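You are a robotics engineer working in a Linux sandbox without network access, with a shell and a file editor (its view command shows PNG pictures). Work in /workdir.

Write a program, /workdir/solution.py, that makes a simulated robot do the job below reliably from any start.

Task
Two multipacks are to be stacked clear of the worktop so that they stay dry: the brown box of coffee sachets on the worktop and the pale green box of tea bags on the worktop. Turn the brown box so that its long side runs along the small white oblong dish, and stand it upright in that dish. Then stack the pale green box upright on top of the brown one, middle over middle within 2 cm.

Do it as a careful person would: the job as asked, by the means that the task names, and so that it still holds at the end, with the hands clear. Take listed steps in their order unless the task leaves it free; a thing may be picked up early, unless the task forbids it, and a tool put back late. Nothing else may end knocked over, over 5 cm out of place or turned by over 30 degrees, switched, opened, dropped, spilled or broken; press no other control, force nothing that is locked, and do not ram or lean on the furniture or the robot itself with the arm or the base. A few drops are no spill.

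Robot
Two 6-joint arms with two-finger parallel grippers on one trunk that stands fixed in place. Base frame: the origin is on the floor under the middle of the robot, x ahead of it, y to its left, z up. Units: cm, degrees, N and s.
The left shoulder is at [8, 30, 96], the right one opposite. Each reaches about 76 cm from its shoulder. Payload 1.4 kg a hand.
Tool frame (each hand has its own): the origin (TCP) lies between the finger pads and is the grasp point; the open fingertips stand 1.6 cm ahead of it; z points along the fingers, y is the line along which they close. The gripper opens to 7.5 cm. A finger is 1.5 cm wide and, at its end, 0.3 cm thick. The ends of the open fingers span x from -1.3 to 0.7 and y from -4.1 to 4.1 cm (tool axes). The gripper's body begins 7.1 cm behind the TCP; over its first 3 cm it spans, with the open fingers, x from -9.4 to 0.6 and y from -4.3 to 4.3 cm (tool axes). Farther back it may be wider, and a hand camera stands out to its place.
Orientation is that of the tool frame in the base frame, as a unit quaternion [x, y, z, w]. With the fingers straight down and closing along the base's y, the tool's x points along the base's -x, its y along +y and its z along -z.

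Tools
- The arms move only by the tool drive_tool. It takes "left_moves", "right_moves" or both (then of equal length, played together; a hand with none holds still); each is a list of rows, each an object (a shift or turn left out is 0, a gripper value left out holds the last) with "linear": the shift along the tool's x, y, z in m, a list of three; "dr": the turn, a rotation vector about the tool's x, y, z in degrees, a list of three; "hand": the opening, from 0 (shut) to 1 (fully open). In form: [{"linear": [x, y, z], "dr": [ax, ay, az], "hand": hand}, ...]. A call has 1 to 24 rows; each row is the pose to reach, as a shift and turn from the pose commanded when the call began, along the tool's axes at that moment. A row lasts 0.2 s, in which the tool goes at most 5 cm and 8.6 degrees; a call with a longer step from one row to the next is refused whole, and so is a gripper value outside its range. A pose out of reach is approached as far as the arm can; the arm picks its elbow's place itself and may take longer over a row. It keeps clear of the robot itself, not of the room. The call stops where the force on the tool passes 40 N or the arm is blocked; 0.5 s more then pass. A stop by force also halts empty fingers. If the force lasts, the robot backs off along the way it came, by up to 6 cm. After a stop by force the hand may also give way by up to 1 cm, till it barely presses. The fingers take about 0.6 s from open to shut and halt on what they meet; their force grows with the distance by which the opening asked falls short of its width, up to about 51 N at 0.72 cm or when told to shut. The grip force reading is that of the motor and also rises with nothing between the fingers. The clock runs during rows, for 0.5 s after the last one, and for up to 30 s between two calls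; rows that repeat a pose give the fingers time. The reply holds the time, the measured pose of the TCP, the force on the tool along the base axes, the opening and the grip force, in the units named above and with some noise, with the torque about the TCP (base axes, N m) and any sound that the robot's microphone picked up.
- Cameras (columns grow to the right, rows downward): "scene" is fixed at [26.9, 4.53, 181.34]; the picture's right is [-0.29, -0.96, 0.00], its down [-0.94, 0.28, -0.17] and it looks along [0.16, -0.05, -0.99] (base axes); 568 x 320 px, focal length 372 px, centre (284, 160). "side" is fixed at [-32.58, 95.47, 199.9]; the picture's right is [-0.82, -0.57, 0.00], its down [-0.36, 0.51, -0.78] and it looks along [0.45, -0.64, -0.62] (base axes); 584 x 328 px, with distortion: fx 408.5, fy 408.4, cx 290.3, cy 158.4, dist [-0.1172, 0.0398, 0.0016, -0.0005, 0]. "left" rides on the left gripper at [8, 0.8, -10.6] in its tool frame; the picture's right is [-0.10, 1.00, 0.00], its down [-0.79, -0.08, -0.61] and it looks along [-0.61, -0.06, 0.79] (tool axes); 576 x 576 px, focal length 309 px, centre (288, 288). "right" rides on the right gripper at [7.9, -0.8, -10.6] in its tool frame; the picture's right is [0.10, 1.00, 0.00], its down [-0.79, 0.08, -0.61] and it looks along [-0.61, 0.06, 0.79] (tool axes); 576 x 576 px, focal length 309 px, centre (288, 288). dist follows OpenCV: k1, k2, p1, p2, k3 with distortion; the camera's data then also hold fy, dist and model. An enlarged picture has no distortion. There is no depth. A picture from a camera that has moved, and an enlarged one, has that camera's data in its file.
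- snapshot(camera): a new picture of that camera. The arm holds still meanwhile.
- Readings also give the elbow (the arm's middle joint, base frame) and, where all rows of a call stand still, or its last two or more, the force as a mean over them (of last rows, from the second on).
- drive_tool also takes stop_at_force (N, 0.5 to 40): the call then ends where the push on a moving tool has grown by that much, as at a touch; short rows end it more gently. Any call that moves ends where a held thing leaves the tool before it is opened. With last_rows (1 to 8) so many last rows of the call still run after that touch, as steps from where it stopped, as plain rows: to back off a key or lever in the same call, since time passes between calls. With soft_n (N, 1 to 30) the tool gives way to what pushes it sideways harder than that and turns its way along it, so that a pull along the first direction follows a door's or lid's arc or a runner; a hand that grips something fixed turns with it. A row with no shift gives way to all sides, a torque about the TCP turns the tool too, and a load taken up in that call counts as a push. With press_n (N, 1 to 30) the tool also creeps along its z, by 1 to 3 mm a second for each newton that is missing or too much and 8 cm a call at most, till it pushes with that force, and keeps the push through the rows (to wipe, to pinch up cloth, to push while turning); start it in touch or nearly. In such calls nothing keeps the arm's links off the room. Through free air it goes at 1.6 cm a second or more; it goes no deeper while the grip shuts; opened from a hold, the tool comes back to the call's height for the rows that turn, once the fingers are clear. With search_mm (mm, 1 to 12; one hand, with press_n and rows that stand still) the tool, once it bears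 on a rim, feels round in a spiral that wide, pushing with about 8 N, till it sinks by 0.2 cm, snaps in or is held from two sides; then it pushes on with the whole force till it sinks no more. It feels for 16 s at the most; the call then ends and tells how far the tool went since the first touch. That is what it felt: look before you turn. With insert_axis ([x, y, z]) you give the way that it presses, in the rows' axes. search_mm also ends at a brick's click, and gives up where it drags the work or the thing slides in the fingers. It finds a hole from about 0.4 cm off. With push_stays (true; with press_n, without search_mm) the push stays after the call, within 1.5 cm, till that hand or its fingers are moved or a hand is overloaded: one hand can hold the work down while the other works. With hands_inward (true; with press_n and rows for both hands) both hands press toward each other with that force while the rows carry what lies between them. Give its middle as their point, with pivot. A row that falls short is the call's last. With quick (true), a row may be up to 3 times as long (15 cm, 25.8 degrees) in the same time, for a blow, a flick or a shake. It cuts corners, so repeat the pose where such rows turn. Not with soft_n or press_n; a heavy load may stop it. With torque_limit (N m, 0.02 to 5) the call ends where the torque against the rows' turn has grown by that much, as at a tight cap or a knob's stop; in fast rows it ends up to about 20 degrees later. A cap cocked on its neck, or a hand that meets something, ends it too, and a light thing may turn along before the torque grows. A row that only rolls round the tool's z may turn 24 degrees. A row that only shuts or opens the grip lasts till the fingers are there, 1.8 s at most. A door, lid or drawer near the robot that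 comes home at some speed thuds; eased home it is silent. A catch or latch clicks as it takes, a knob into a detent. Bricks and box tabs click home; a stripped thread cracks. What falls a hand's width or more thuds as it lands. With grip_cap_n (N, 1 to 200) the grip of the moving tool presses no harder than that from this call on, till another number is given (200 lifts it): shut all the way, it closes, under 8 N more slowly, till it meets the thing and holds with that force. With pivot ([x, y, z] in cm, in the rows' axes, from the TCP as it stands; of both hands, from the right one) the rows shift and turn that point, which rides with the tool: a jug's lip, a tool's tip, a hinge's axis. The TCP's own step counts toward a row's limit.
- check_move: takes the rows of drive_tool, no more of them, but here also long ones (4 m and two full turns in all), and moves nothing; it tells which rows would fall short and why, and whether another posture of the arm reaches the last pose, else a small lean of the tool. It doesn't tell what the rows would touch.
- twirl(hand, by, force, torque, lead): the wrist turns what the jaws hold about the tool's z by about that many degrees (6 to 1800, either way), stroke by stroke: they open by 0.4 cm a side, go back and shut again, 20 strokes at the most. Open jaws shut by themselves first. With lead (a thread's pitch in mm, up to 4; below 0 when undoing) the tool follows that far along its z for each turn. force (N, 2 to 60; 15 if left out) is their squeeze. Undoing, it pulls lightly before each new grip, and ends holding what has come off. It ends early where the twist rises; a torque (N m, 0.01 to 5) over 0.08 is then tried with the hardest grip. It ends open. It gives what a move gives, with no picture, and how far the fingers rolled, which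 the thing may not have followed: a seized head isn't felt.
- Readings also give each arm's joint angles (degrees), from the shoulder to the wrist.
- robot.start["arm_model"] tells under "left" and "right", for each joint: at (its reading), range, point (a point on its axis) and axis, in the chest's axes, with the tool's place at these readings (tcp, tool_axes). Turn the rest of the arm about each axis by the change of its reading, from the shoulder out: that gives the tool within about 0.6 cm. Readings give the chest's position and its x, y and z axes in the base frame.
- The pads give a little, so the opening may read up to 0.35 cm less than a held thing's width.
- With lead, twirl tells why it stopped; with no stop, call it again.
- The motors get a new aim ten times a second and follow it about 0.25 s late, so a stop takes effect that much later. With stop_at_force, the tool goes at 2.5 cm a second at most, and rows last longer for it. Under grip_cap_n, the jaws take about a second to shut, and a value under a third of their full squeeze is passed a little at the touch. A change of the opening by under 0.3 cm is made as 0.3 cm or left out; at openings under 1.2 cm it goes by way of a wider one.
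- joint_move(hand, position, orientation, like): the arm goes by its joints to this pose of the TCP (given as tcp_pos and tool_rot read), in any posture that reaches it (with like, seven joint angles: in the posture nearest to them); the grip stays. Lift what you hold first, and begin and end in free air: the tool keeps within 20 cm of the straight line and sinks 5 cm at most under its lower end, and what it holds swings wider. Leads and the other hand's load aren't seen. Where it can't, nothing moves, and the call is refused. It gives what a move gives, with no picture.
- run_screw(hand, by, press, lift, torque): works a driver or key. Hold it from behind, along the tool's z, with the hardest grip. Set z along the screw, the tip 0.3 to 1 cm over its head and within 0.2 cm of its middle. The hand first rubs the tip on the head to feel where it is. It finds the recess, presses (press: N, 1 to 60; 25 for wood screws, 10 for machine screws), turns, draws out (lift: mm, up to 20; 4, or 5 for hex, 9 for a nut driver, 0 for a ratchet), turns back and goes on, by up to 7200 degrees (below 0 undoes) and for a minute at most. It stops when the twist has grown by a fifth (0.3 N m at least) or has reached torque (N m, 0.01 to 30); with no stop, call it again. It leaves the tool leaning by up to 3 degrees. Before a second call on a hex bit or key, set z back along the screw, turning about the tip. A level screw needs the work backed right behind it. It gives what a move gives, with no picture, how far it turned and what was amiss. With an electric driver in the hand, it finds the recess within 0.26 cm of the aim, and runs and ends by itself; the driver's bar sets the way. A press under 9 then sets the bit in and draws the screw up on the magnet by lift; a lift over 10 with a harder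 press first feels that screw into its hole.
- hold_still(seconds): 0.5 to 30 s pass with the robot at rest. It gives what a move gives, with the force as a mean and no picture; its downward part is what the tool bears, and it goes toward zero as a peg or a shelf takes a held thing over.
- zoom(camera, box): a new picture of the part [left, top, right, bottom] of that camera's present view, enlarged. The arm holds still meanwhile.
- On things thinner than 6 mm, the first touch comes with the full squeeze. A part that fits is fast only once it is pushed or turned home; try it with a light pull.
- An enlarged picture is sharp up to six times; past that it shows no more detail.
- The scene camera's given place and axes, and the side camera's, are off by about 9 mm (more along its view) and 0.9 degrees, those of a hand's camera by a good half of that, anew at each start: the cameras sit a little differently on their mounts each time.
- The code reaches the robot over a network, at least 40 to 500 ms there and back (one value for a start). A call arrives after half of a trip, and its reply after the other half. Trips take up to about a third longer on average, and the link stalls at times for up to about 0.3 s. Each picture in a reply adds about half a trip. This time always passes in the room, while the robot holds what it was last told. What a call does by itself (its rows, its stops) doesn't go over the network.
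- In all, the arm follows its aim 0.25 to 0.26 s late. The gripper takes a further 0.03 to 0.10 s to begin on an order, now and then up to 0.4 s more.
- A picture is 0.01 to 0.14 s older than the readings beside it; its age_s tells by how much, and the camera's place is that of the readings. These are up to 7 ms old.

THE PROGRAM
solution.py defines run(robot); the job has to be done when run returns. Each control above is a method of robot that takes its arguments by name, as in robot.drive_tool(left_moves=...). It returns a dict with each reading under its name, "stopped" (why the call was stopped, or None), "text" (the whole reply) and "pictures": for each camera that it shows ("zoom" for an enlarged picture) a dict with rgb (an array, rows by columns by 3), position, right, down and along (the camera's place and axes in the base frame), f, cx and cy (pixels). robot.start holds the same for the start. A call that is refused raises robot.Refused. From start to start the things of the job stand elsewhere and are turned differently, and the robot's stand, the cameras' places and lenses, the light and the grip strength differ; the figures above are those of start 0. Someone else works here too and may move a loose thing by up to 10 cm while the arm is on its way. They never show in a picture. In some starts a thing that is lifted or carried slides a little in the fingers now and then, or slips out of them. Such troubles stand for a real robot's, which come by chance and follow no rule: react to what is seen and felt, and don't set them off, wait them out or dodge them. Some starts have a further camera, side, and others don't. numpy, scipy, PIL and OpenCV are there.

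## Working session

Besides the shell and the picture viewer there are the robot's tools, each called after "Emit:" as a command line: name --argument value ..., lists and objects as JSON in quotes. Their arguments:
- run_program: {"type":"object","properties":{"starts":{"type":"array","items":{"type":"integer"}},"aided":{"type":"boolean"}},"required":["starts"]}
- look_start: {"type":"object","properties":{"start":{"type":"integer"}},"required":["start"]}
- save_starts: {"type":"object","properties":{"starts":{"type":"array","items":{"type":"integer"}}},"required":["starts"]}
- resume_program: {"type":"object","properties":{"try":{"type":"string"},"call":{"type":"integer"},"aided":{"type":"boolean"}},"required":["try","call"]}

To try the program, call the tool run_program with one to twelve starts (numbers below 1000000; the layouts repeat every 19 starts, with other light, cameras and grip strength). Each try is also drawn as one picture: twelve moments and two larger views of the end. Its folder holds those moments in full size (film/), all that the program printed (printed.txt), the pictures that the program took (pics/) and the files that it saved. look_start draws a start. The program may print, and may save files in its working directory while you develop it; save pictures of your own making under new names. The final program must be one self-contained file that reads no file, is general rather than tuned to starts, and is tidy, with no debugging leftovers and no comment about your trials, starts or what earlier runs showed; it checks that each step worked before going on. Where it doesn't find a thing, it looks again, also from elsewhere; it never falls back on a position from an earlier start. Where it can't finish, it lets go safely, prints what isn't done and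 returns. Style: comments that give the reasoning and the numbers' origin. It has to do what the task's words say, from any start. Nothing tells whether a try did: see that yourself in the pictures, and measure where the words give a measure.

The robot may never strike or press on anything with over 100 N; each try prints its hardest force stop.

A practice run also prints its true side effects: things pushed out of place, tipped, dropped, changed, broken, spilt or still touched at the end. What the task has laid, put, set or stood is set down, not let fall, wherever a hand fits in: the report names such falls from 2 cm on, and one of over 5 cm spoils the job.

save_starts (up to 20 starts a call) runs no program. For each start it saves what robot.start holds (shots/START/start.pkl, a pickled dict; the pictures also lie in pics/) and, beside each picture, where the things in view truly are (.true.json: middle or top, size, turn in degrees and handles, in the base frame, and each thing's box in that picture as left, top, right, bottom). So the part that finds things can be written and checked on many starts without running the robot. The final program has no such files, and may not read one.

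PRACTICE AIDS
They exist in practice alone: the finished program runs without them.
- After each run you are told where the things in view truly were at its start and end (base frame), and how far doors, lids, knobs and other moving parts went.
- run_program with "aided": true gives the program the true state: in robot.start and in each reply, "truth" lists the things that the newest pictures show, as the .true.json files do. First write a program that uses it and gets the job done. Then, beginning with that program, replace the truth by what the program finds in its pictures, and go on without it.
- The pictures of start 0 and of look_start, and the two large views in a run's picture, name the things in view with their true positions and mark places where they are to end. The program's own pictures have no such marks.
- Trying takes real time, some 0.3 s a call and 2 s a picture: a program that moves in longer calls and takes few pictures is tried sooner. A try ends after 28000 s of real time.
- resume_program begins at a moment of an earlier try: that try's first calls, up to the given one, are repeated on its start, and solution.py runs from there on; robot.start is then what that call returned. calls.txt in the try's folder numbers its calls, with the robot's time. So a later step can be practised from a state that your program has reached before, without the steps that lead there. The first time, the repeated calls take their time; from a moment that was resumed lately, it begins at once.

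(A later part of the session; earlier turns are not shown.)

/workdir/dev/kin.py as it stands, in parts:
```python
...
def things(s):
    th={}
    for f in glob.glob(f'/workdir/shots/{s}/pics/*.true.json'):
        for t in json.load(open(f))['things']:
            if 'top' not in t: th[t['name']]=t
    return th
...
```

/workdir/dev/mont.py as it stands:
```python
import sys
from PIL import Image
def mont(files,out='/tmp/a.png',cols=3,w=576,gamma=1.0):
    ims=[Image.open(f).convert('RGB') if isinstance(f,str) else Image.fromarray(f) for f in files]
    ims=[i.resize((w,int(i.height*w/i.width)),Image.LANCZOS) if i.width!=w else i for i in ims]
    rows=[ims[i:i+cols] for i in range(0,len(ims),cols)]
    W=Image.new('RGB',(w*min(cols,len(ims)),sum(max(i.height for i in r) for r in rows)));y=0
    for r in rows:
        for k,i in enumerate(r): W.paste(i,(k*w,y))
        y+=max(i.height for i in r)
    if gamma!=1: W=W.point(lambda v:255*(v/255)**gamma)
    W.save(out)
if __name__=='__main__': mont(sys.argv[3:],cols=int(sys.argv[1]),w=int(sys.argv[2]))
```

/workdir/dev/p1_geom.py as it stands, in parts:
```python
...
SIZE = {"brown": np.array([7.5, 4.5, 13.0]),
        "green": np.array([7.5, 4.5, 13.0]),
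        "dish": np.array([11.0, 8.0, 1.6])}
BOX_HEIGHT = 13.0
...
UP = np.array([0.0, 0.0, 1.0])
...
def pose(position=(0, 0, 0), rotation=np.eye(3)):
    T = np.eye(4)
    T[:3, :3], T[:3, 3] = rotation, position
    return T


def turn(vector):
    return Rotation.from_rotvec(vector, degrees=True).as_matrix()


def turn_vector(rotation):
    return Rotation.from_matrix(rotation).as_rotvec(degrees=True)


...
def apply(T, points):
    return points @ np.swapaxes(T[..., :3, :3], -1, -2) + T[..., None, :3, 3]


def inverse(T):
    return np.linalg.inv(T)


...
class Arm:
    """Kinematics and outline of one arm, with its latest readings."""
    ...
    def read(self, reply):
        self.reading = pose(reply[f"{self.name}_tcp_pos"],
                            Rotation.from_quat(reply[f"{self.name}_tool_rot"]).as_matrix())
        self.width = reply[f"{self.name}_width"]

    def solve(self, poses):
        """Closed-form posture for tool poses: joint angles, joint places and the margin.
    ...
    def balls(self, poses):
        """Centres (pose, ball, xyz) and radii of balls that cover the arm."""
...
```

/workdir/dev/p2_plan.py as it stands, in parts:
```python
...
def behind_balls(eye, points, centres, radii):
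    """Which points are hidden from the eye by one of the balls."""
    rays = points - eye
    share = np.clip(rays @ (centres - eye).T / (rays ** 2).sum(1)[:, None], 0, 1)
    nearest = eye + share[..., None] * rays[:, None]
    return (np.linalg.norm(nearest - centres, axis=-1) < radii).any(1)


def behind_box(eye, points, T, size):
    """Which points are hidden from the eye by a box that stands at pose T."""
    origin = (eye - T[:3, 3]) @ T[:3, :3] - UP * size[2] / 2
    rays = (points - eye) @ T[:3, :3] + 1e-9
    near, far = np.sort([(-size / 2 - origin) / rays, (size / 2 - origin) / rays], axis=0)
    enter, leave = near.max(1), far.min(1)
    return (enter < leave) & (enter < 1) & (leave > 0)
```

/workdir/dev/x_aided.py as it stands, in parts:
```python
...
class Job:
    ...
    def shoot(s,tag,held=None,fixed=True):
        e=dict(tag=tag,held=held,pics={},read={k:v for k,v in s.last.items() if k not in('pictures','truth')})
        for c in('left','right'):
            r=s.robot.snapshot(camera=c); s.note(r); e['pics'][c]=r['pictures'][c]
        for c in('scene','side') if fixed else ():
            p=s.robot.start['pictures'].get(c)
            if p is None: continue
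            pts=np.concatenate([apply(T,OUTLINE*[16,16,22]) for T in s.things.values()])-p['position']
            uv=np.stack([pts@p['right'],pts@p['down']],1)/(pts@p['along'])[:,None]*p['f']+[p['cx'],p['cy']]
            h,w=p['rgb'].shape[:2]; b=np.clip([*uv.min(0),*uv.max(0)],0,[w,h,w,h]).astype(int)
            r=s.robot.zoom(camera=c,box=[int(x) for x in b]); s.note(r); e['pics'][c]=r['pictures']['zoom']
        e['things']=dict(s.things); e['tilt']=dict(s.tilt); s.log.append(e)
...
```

View /tmp/a.png

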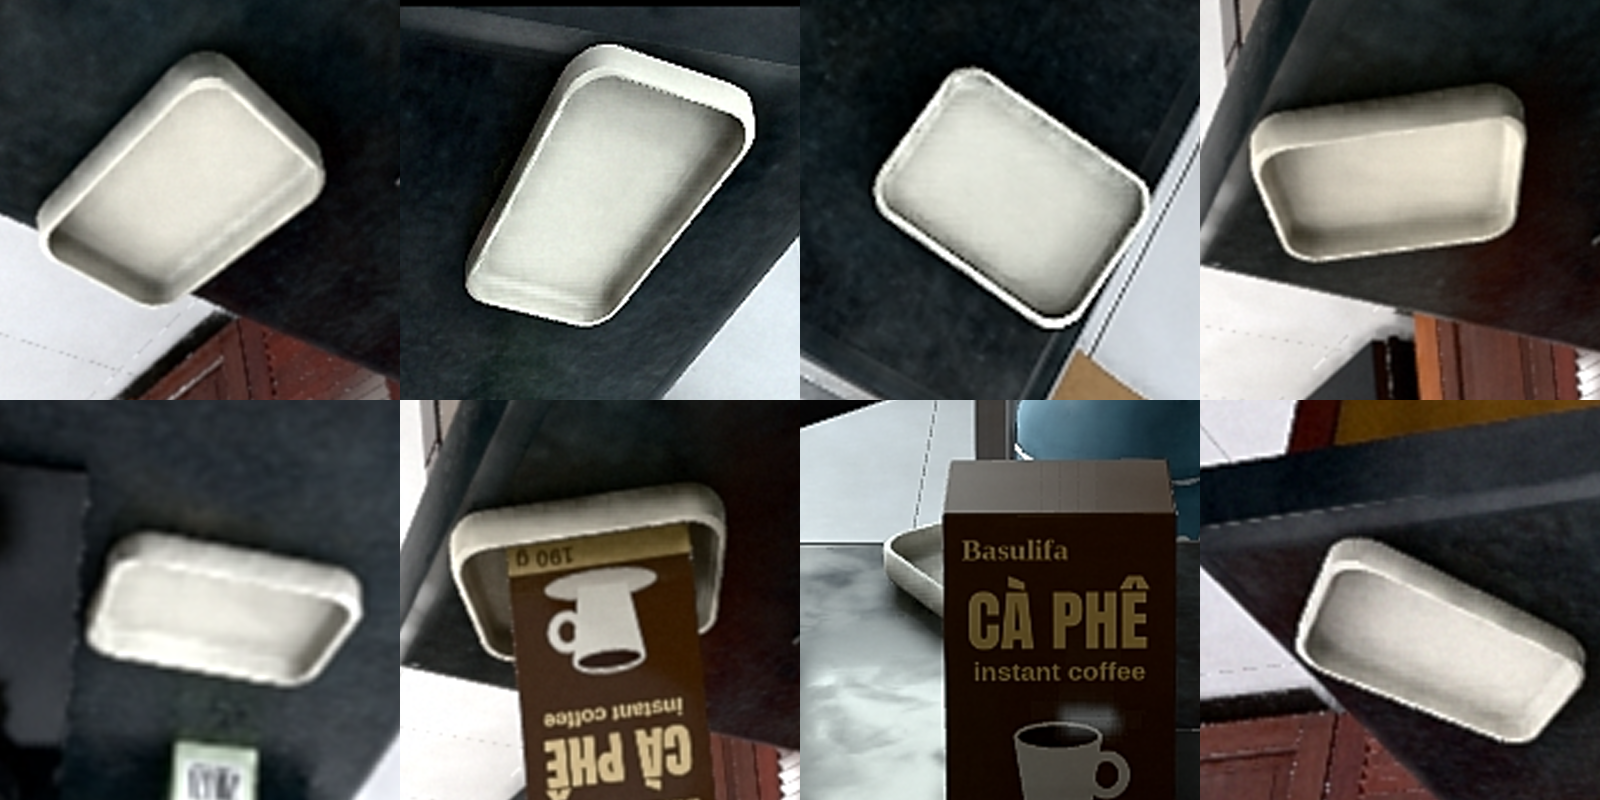

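```bash
cd /workdir/dev; cat > p3_vision.py <<'E'


# ---------------------------------------------------------------- vision
#
# The cameras are read up to 6 degrees off, which is 3 cm at the things. So the things'
# outlines are fitted to the pictures together with the cameras' own poses: known sizes and
# upright walls pin the cameras down, and what is used afterwards are relative places.

def prism_edges(foot, top, height, spacing=0.6):
    """Points on a convex prism's edges: place, direction and both faces' normals."""
    foot = np.column_stack([foot, np.zeros(len(foot))])
    top = np.column_stack([top, np.full(len(top), height)])
    ahead = np.roll(np.arange(len(foot)), -1)
    walls = np.cross(foot[ahead] - foot, top - foot)
    edges = []
    for i, j in enumerate(ahead):
        edges += [(foot[i], foot[j], walls[i], -UP), (top[i], top[j], walls[i], UP),
                  (foot[j], top[j], walls[i], walls[j])]
    rows = []
    for a, b, one, other in edges:
        length = np.linalg.norm(b - a)
        count = max(1, round(length / spacing))
        rows += [(a + (k + 0.5) / count * (b - a), (b - a) / length, one, other)
                 for k in range(count)]
    return np.swapaxes(rows, 0, 1)


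def oblong(size, radius=0.0, inset=0.0):
    """Corners of an oblong, anticlockwise; rounded ones are cut into three chords."""
    steps = (0, 30, 60, 90) if radius else (0,)
    return np.array([(size[:2] / 2 - radius) * signs + (radius - inset) * turn(UP * angle)[:2, 0]
                     for k, signs in enumerate(((1, 1), (-1, 1), (-1, -1), (1, -1)))
                     for angle in 90 * k + np.array(steps)])


EDGES = {name: prism_edges(oblong(SIZE[name]), oblong(SIZE[name]), BOX_HEIGHT)
         for name in ("brown", "green")}
EDGES["dish"] = prism_edges(oblong(SIZE["dish"], 1.3, 0.15), oblong(SIZE["dish"], 1.3),
                            SIZE["dish"][2])


def ramp(values, zero, one):
    return np.clip((values - zero) / (one - zero), 0, 1)


def colour_maps(rgb):
    """For each thing, how much each pixel looks like it (0 to 1).

    Colours are log ratios to green, which shade leaves alone, taken against the tiles' white.
    """
    smooth = cv2.GaussianBlur(rgb.astype(np.float32), (0, 0), 0.8) + 4
    light = smooth.mean(-1)
    red, blue = np.moveaxis(np.log(smooth[..., ::2] / smooth[..., 1:2]), -1, 0)
    tiles = ((light > 110) & (smooth.max(-1) < 252) & (np.abs(red - blue) < 0.25)
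             & (np.abs(red + blue) < 0.14))
    if tiles.sum() > 500:
        red, blue = red - np.median(red[tiles]), blue - np.median(blue[tiles])
    warmth, greenness = red - blue, -(red + blue) / 2
    redness = red / np.maximum(warmth, 0.01)      # 0 is yellow, 1 is red
    return {
        "brown": (ramp(warmth, 0.15, 0.35) * ramp(redness, 0.1, 0.2) * ramp(redness, 0.85, 0.7)
                  * ramp(light, 9, 14)),
        "green": (ramp(greenness, 0.04, 0.08) * ramp(light, 28, 45)
                  * ramp(-warmth / np.maximum(greenness, 0.01), -1.6, -1.0)
                  * ramp(-warmth / np.maximum(greenness, 0.01), 1.9, 1.4)),
        "dish": (ramp(light, 55, 100) * ramp(warmth, 0.35, 0.25) * ramp(warmth, -0.1, -0.03)
                 * ramp(np.abs(greenness - 0.02), 0.09, 0.06)
                 * (0.5 + 0.5 * ramp(warmth, 0.0, 0.04))),
    }


class Body:
    """A pose to be fitted, with its prior and that prior's spread (x, y, z, turns about them)."""

    def __init__(self, prior, spread):
        self.pose, self.prior, self.spread = prior, prior, np.array(spread, float)

    def offset(self):
        return np.r_[self.pose[:3, 3] - self.prior[:3, 3],
                     turn_vector(self.pose[:3, :3] @ self.prior[:3, :3].T)]


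class View:
    """One picture. Its camera sits at `mount` on `body`; `blockers` are balls on the arms."""

    def __init__(self, name, picture, body, mount, blockers, fingers=None):
        self.name, self.body, self.mount, self.blockers = name, body, mount, blockers
        self.focal = picture["f"]
        self.centre = np.array([picture["cx"], picture["cy"]]) - 0.5
        self.rgb = cv2.GaussianBlur(picture["rgb"].astype(np.float32), (0, 0), 0.6)
        self.maps = colour_maps(picture["rgb"])
        self.open = np.zeros(self.rgb.shape[:2], np.float32)
        self.open[3:-3, 3:-3] = 1
        self.fingers = np.zeros_like(self.open)
        for corners in fingers or ():
            pixels = self.project(apply(inverse(mount), corners))
            cv2.fillConvexPoly(self.fingers, cv2.convexHull(pixels.astype(np.int32)), 1)

    @property
    def camera(self):
        return self.body.pose @ self.mount

    def project(self, local):
        return self.focal * local[..., :2] / np.maximum(local[..., 2:], 0.5) + self.centre

    def outline(self, name, T, others=(), creases=False):
        """The thing's edge points in view, with their pixels and outward normals there."""
        points, directions, one, other = EDGES[name]
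        camera = self.camera
        rays = apply(inverse(T), camera[None, :3, 3]) - points
        facing = ((one * rays).sum(1) > 0).astype(int) + ((other * rays).sum(1) > 0)
        keep = (facing == 1) | ((facing == 2) & (creases and name != "dish"))
        total = (facing == 1).sum()
        points, directions, facing = points[keep], directions[keep], facing[keep]
        to_camera = inverse(camera) @ T
        local = apply(to_camera, points)
        pixels = self.project(local)
        along = self.project(apply(to_camera, points + 0.05 * directions)) - pixels
        normals = along[:, ::-1] * [1, -1] / (np.linalg.norm(along, axis=1)[:, None] + 1e-9)
        middle = self.project(apply(to_camera, UP[None] * SIZE[name][2] / 2))
        normals *= np.sign(((pixels - middle) * normals).sum(1))[:, None]
        world, eye = apply(T, points), camera[:3, 3]
        # The hand's own fingers hide only what lies beyond them.
        in_hand = np.linalg.norm(T[:3, 3] + 9 * T[:3, 2] - self.body.pose[:3, 3]) < 4
        seen = (local[:, 2] > 3) & ~behind_balls(eye, world, *self.blockers)
        for other_name, other_pose in others:
            seen &= ~behind_box(eye, world, other_pose, SIZE[other_name] + [0.2, 0.2, -0.1])
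        return dict(points=points[seen], pixels=pixels[seen], normals=normals[seen], total=total,
                    depths=local[seen, 2], rim=facing[seen] == 1, in_hand=in_hand)

    def clear(self, outline):
        """Where in the picture a thing could show."""
        return self.open if outline["in_hand"] else self.open * (1 - self.fingers)


def lookup(image, pixels):
    """The image's values at (..., 2) pixel places, zero outside it."""
    flat = pixels.reshape(len(pixels), -1, 2).astype(np.float32)
    values = cv2.remap(image, flat, None, cv2.INTER_LINEAR)
    return values.reshape(pixels.shape[:-1] + image.shape[2:])


def best_shift(view, name, T, others, reach, images):
    """Slide the outline over the picture by up to `reach` cm; returns (score, pose).

    The score is how much more the thing's colour shows just inside the outline than outside.
    """
    line = view.outline(name, T, others)
    if len(line["points"]) < 12:
        return 0.0, T
    scale = view.focal / line["depths"].mean()
    steps = np.arange(-reach, reach + 0.01, 0.4)
    shifts = np.stack(np.meshgrid(steps, steps), -1).reshape(-1, 2)
    pixels, normals = line["pixels"][::2, None] + shifts * scale, line["normals"][::2, None]
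    colour, clear = images[line["in_hand"]]
    inside, outside = pixels - 0.4 * scale * normals, pixels + 0.4 * scale * normals
    shown = lookup(clear, inside) * lookup(clear, outside)
    contrast = (lookup(colour, inside) - 0.8 * lookup(colour, outside)) * shown
    scores = contrast.sum(0) / np.maximum(shown.sum(0), 0.3 * line["total"])
    scores *= 1 - 0.1 * (shifts ** 2).sum(1) / reach ** 2
    best = scores.argmax()
    return scores[best], pose(view.camera[:3, :2] @ shifts[best]) @ T


def find_edges(view, name, T, others, reach):
    """Match outline points with edges up to `reach` cm along their normals."""
    line = view.outline(name, T, others, creases=reach < 0.4)
    shown = lookup(view.clear(line), line["pixels"]) > 0.99 if len(line["points"]) else []
    if np.sum(shown) < 12:
        return None
    points, pixels, normals, depths, rim = (line[key][shown] for key in
                                            ("points", "pixels", "normals", "depths", "rim"))
    scale = view.focal / depths.mean()
    half = int(max(2.5, reach * scale)) + 1
    band = int(np.clip(0.25 * scale, 2, 5))
    offsets = np.arange(-half - band, half + band + 1)
    strips = (pixels[:, None, None] + offsets[:, None, None] * normals[:, None, None]
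              + np.array([-0.15, 0, 0.15])[:, None] * scale * normals[:, None, None, ::-1] * [1, -1])
    rgb = lookup(view.rgb, strips).mean(2)
    colour = lookup(view.maps[name], strips).mean(2)
    middle = np.arange(band, len(offsets) - band)
    step = np.linalg.norm(rgb[:, middle + 1] - rgb[:, middle - 1], axis=-1)
    inside = np.mean([colour[:, middle - k] for k in range(1, band + 1)], 0)
    outside = np.mean([colour[:, middle + k] for k in range(1, band + 1)], 0)
    fitting = np.where(rim[:, None], 0.35 * inside + 0.65 * np.maximum(inside - outside, 0),
                       0.5 * inside * outside)
    peaks = (step >= np.roll(step, 1, 1)) & (step > np.roll(step, -1, 1))
    peaks[:, [0, -1]] = False
    peaks &= lookup(view.clear(line), strips[:, middle, 1]) > 0.99
    scores = peaks * fitting * step / (step + 15) * (1 - 0.4 * (offsets[middle] / half) ** 2)
    best, rows = np.clip(scores.argmax(1), 1, len(middle) - 2), np.arange(len(points))
    before, peak, after = (step[rows, best + k] for k in (-1, 0, 1))
    fraction = np.clip((after - before) / (2 * (2 * peak - before - after) + 1e-6), -0.5, 0.5)
    found = offsets[middle][best] + fraction
    strength = scores[rows, best]
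    # An edge is good to about a pixel, and to no better than a millimetre on the thing.
    noise = np.hypot(1.0, 0.1 * view.focal / depths)
    agrees = (strength > 0.1) & (np.abs(found) < 1.3 * noise)
    return dict(view=view, points=points, normals=normals, noise=noise,
                targets=(pixels * normals).sum(1) + found, weights=ramp(strength, 0.05, 0.4),
                support=agrees[rim].sum() / max(1, rim.sum()),
                share=agrees[rim].sum() / line["total"])


def adjust(bodies, matches, tolerance=1.0):
    """Robust least squares for the poses of `bodies`, given (thing's body, edge matches) pairs."""
    slot = {id(body): slice(6 * k, 6 * k + 6) for k, body in enumerate(bodies)}
    stiffness = np.concatenate([body.spread ** -2.0 for body in bodies])
    for _ in range(4):
        normal = np.diag(stiffness)
        pull = stiffness * np.concatenate([body.offset() for body in bodies])
        for thing, match in matches:
            view, normals = match["view"], match["normals"]
            camera = view.camera
            world = apply(thing.pose, match["points"])
            local = apply(inverse(camera), world)
            miss = ((view.project(local) * normals).sum(1) - match["targets"]) / match["noise"]
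            slope = np.column_stack([normals, -(normals * local[:, :2]).sum(1) / local[:, 2]])
            slope = slope @ camera[:3, :3].T * (view.focal / local[:, 2] / match["noise"])[:, None]
            jacobian = np.zeros((len(miss), len(stiffness)))
            for body, sign in ((thing, 1), (view.body, -1)):
                if id(body) in slot:
                    lever = np.radians(np.cross(world - body.pose[:3, 3], slope))
                    jacobian[:, slot[id(body)]] = sign * np.hstack([slope, lever])
            weights = match["weights"] / (1 + (miss / tolerance) ** 2)
            normal += jacobian.T @ (jacobian * weights[:, None])
            pull += jacobian.T @ (miss * weights)
        change = -np.linalg.solve(normal, pull)
        for body in bodies:
            part = change[slot[id(body)]]
            body.pose = pose(body.pose[:3, 3] + part[:3], turn(part[3:]) @ body.pose[:3, :3])


def refine(view, name, T, others):
    """Fit one thing to one picture from a rough pose; returns (pose, edge matches)."""
    body = Body(T, (2, 2, 2, 4, 4, 8))
    match = None
    for reach, tolerance in ((1.0, 4), (0.7, 2.5), (0.5, 1.5), (0.3, 1), (0.3, None)):
        match = find_edges(view, name, body.pose, others, reach)
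        if match is None or tolerance is None:
            break
        adjust([body], [(body, match)], tolerance)
    return body.pose, match


def spot(view, name, guesses, others, reach, tries=3):
    """Look for a thing near the poses `guesses`; returns the fits, best first."""
    colour = cv2.GaussianBlur(view.maps[name], (0, 0), 1.0)
    images = {True: (colour, view.open), False: (colour, view.open * (1 - view.fingers))}
    rough = sorted((best_shift(view, name, T, others, reach, images) for T in guesses),
                   key=lambda option: -option[0])
    fits = [refine(view, name, T, others) for score, T in rough[:tries] if score > 0.2]
    fits = [(T, match) for T, match in fits if match]
    return sorted(fits, key=lambda fit: -fit[1]["support"] - 0.3 * fit[1]["share"])


def camera_pose(picture):
    axes = np.array([picture["right"], picture["down"], picture["along"]]).T
    return pose(picture["position"], Rotation.from_matrix(axes).as_matrix())


def finger_corners(width):
    """The hand's own fingers and body as convex sets of points in the tool frame."""
    parts = [np.array([(x, y, z) for x in (-9.4, 1) for y in (-8, 8) for z in (-6.6, -9)])]
    for side in (-1, 1):
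        parts.append(np.array([(x, side * (width / 2 + y), z) for x, y, z in (
            (1.0, -0.3, 1.9), (-1.4, -0.3, 1.9), (1.0, 0.7, 1.9), (-1.4, 0.7, 1.9),
            (1.0, -0.3, -7), (-7, -0.3, -7), (1.0, 4.2, -7), (-7, 4.2, -7))]))
    return parts
E
cat > vis.py <<'E'
import pickle,sys,time,os
for f in('p1_geom','p2_plan','p3_vision'): exec(compile(open(f'/workdir/dev/{f}.py').read(),f,'exec'))
from mont import mont
np.set_printoptions(precision=1,suppress=True,linewidth=200)
def views_of(st,e):
    arms={n:Arm(n,st) for n in('left','right')}
    for a in arms.values(): a.read(e['read'])
    out=[]
    for c,p in e['pics'].items():
        bl=[a.balls(a.reading) for n,a in arms.items() if n!=c]
        bl=(np.concatenate([b[0][0] for b in bl]),np.concatenate([b[1] for b in bl]))
        if c in arms: v=View(c,p,Body(arms[c].reading,(.8,.8,.8,3,3,3)),inverse(arms[c].reading)@camera_pose(p),bl,finger_corners(arms[c].width))
        else: v=View(c,p,Body(camera_pose(p),(.6,.6,.9,.7,.7,.7)),np.eye(4),bl)
        v.raw=p['rgb']; out.append(v)
    return arms,out
COL={'brown':(255,0,255),'green':(255,0,0),'dish':(0,120,255)}
def draw(v,things,k=1,fingers=True):
    im=cv2.resize(v.raw,None,fx=k,fy=k,interpolation=cv2.INTER_CUBIC)
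    if fingers:
        cs,_=cv2.findContours((v.fingers>0).astype(np.uint8),cv2.RETR_LIST,cv2.CHAIN_APPROX_SIMPLE); cv2.drawContours(im,[c*k for c in cs],-1,(0,200,200),1)
    for n,T in things.items():
        l=v.outline(n,T,[(m,U) for m,U in things.items() if m!=n],True)
        for p in l['pixels']: cv2.circle(im,tuple(int(np.clip(x,-9999,9999)) for x in np.round((p+.5)*k-.5)),1,COL[n],-1)
    return im
E
cat > t_cam.py <<'E'
from vis import *
ims=[];S={k:[] for k in SIZE}
for d in sys.argv[1:]:
    st,log=pickle.load(open(f'/workdir/runs/{d}/log.pkl','rb'))
    for i,e in enumerate(log):
        if e['tag'] not in('survey','pre','left'): continue
        arms,vs=views_of(st,e); W=e['things']; o=f"{d[4:]} {i:2d} {e['tag']:6s}"
        for v in vs:
            if v.name=='side': continue
            ms=[];sup=''
            for n,T in W.items():
                others=[(m,U) for m,U in W.items() if m!=n]
                f=spot(v,n,[T],others,4)
                sup+=' %2d'%(min(99,f[0][1]['support']*100)) if f else ' --'
                if f and f[0][1]['support']>.6 and f[0][1]['share']>.3: ms.append((Body(T,[1]*6),f[0][1]))
            for tol in(30,10,3,1): 
                if ms: adjust([v.body],ms,tol)
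            E=inverse(v.body.prior)@v.body.pose
            o+=f" |{v.name[0]}{sup} "+' '.join('%4.1f'%x for x in np.r_[E[:3,3],turn_vector(E[:3,:3])]) if v.name!='scene' else f" |s{sup}"
            if e['tag']=='survey' and v.name!='scene': ims.append(draw(v,W))
        print(o)
mont(ims[:6],cols=3)
E
time python3 t_cam.py 004_start0 004_start7 005_start5
```

```text
start0  0 survey |l 87 92 96 -0.6 -0.5  0.5 -2.1 -1.0  3.2 |r 97 72 93 -0.9  0.4  1.1 -0.3  1.7  0.9 |s 98 67 95
start0  1 pre    |l 85 -- 98 -1.2  0.1  0.6 -1.3  0.9  3.2 |r 91 71 83 -0.6  0.0  1.0  0.4  1.6  1.3 |s 96 -- 93
start0  8 left   |l 93 -- 82 -0.9  0.2  0.8 -1.2  0.1  3.4 |r 64 73 96 -0.4 -0.2  0.9  1.2  1.0 -0.1 |s 51 -- 97
start0  9 pre    |l 93 99 80 -1.2 -0.2  0.3 -1.6  0.1  3.7 |r -- 98 -- -0.4 -0.4  1.2  1.0  2.2 -0.6 |s -- 90 --
start0 16 left   |l 85 88 92 -1.3 -0.2  0.8 -1.4  0.3  3.9 |r -- 98 -- -0.5 -0.2  1.1  0.6  1.9 -0.6 |s 36 99 89
start7  0 survey |l 82 96 99 -1.1 -0.1  0.7 -0.2  1.1 -0.0 |r 93 79 81  0.1  0.2  0.0 -1.2  1.4  4.4 |s 94 98 99
start7  1 pre    |l 73 94 99 -1.0 -0.0  0.6 -0.5  1.1 -0.2 |r -- 98 --  0.6 -0.8 -0.1  0.5  2.9  3.2 |s 94 61 --
start7  8 left   |l 71 96 99 -1.0 -0.1  0.6 -0.5  1.0 -0.2 |r -- 99 --  1.9 -0.4 -1.3 -3.2 -3.5  3.4 |s 94 83 99
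start7  9 pre    |l 77 98 99 -1.0 -0.1  0.7 -0.4  1.6 -0.2 |r 75 98 78 -0.3  0.2  1.2 -1.6 -0.7  3.4 |s 95 91 99
start7 16 left   |l 93 98 97 -1.0 -0.1  0.7 -0.4  1.6 -0.3 |r 94 91 84  0.1 -0.3 -0.4  0.0  3.9  3.8 |s 97 95 37
start7 17 pre    |l 93 99 96 -0.7  0.1  0.7 -0.6  1.1  0.1 |r 70 78 --  0.9  0.0 -3.0  0.9 -10.6  5.5 |s 93 90 95
start7 24 left   |l 92 89 96 -0.9  0.2  0.7 -0.4  1.5  0.3 |r -- 99 --  1.6 -0.2 -0.9 -0.5 -2.1  3.8 |s -- 86 43
start5  0 survey |l 94 84 99  0.1 -0.7 -0.3  1.6 -1.7 -2.3 |r 74 52 99  0.1 -0.1  0.0  1.0 -0.3  0.6 |s 94 39 99
start5  1 pre    |l -- 99 --  0.4 -0.4  0.3  0.8 -0.5 -1.6 |r 80 88 98 -0.1  0.7 -0.4  2.0  0.1  1.5 |s 95 36 --
start5  6 left   |l -- 99 --  0.2 -0.1 -0.2  0.8 -0.1 -2.1 |r 78 87 98  0.4  0.2 -0.1  1.5 -0.5  0.7 |s 92 -- 99
start5  7 pre    |l 69 -- 96 -0.2 -0.5 -1.3  1.3 -0.6 -3.1 |r 97 42 92 -0.9  0.2  0.9 -0.6 -0.2 -1.7 |s 91 -- 99
start5 12 left   |l 72 -- 99 -0.1 -0.5 -1.2  1.3 -0.9 -3.2 |r 76 -- 99 -0.1 -0.0 -0.3  0.5 -1.1  1.4 |s 91 -- 99
start5 13 pre    |l 53 -- --  0.0 -0.0  0.0  0.0  0.0 -0.0 |r 84 60 90  0.2  0.4 -0.2  1.3 -0.2  0.6 |s 99 -- 78
start5 18 left   |l 99 -- 64  0.2 -0.5 -1.1  2.2  0.2 -2.7 |r 82 69 84 -0.2 -0.8 -3.4  0.3  1.0 -0.9 |s 95 -- 95
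start5 19 pre    |l -- 95 --  0.2 -0.6 -0.4 -3.4 -0.6 -5.1 |r 93 99 92 -0.1  0.1 -0.2  1.5  0.0  0.9 |s 94 -- 95
start5 24 left   |l 45 99 --  0.0 -0.6 -0.8  1.8 -0.4 -2.9 |r 85 58 96  0.1  0.3 -0.3  1.6 -0.3  0.8 |s 50 94 87
real	0m5.321s
user	0m5.087s
sys	0m0.332s
```

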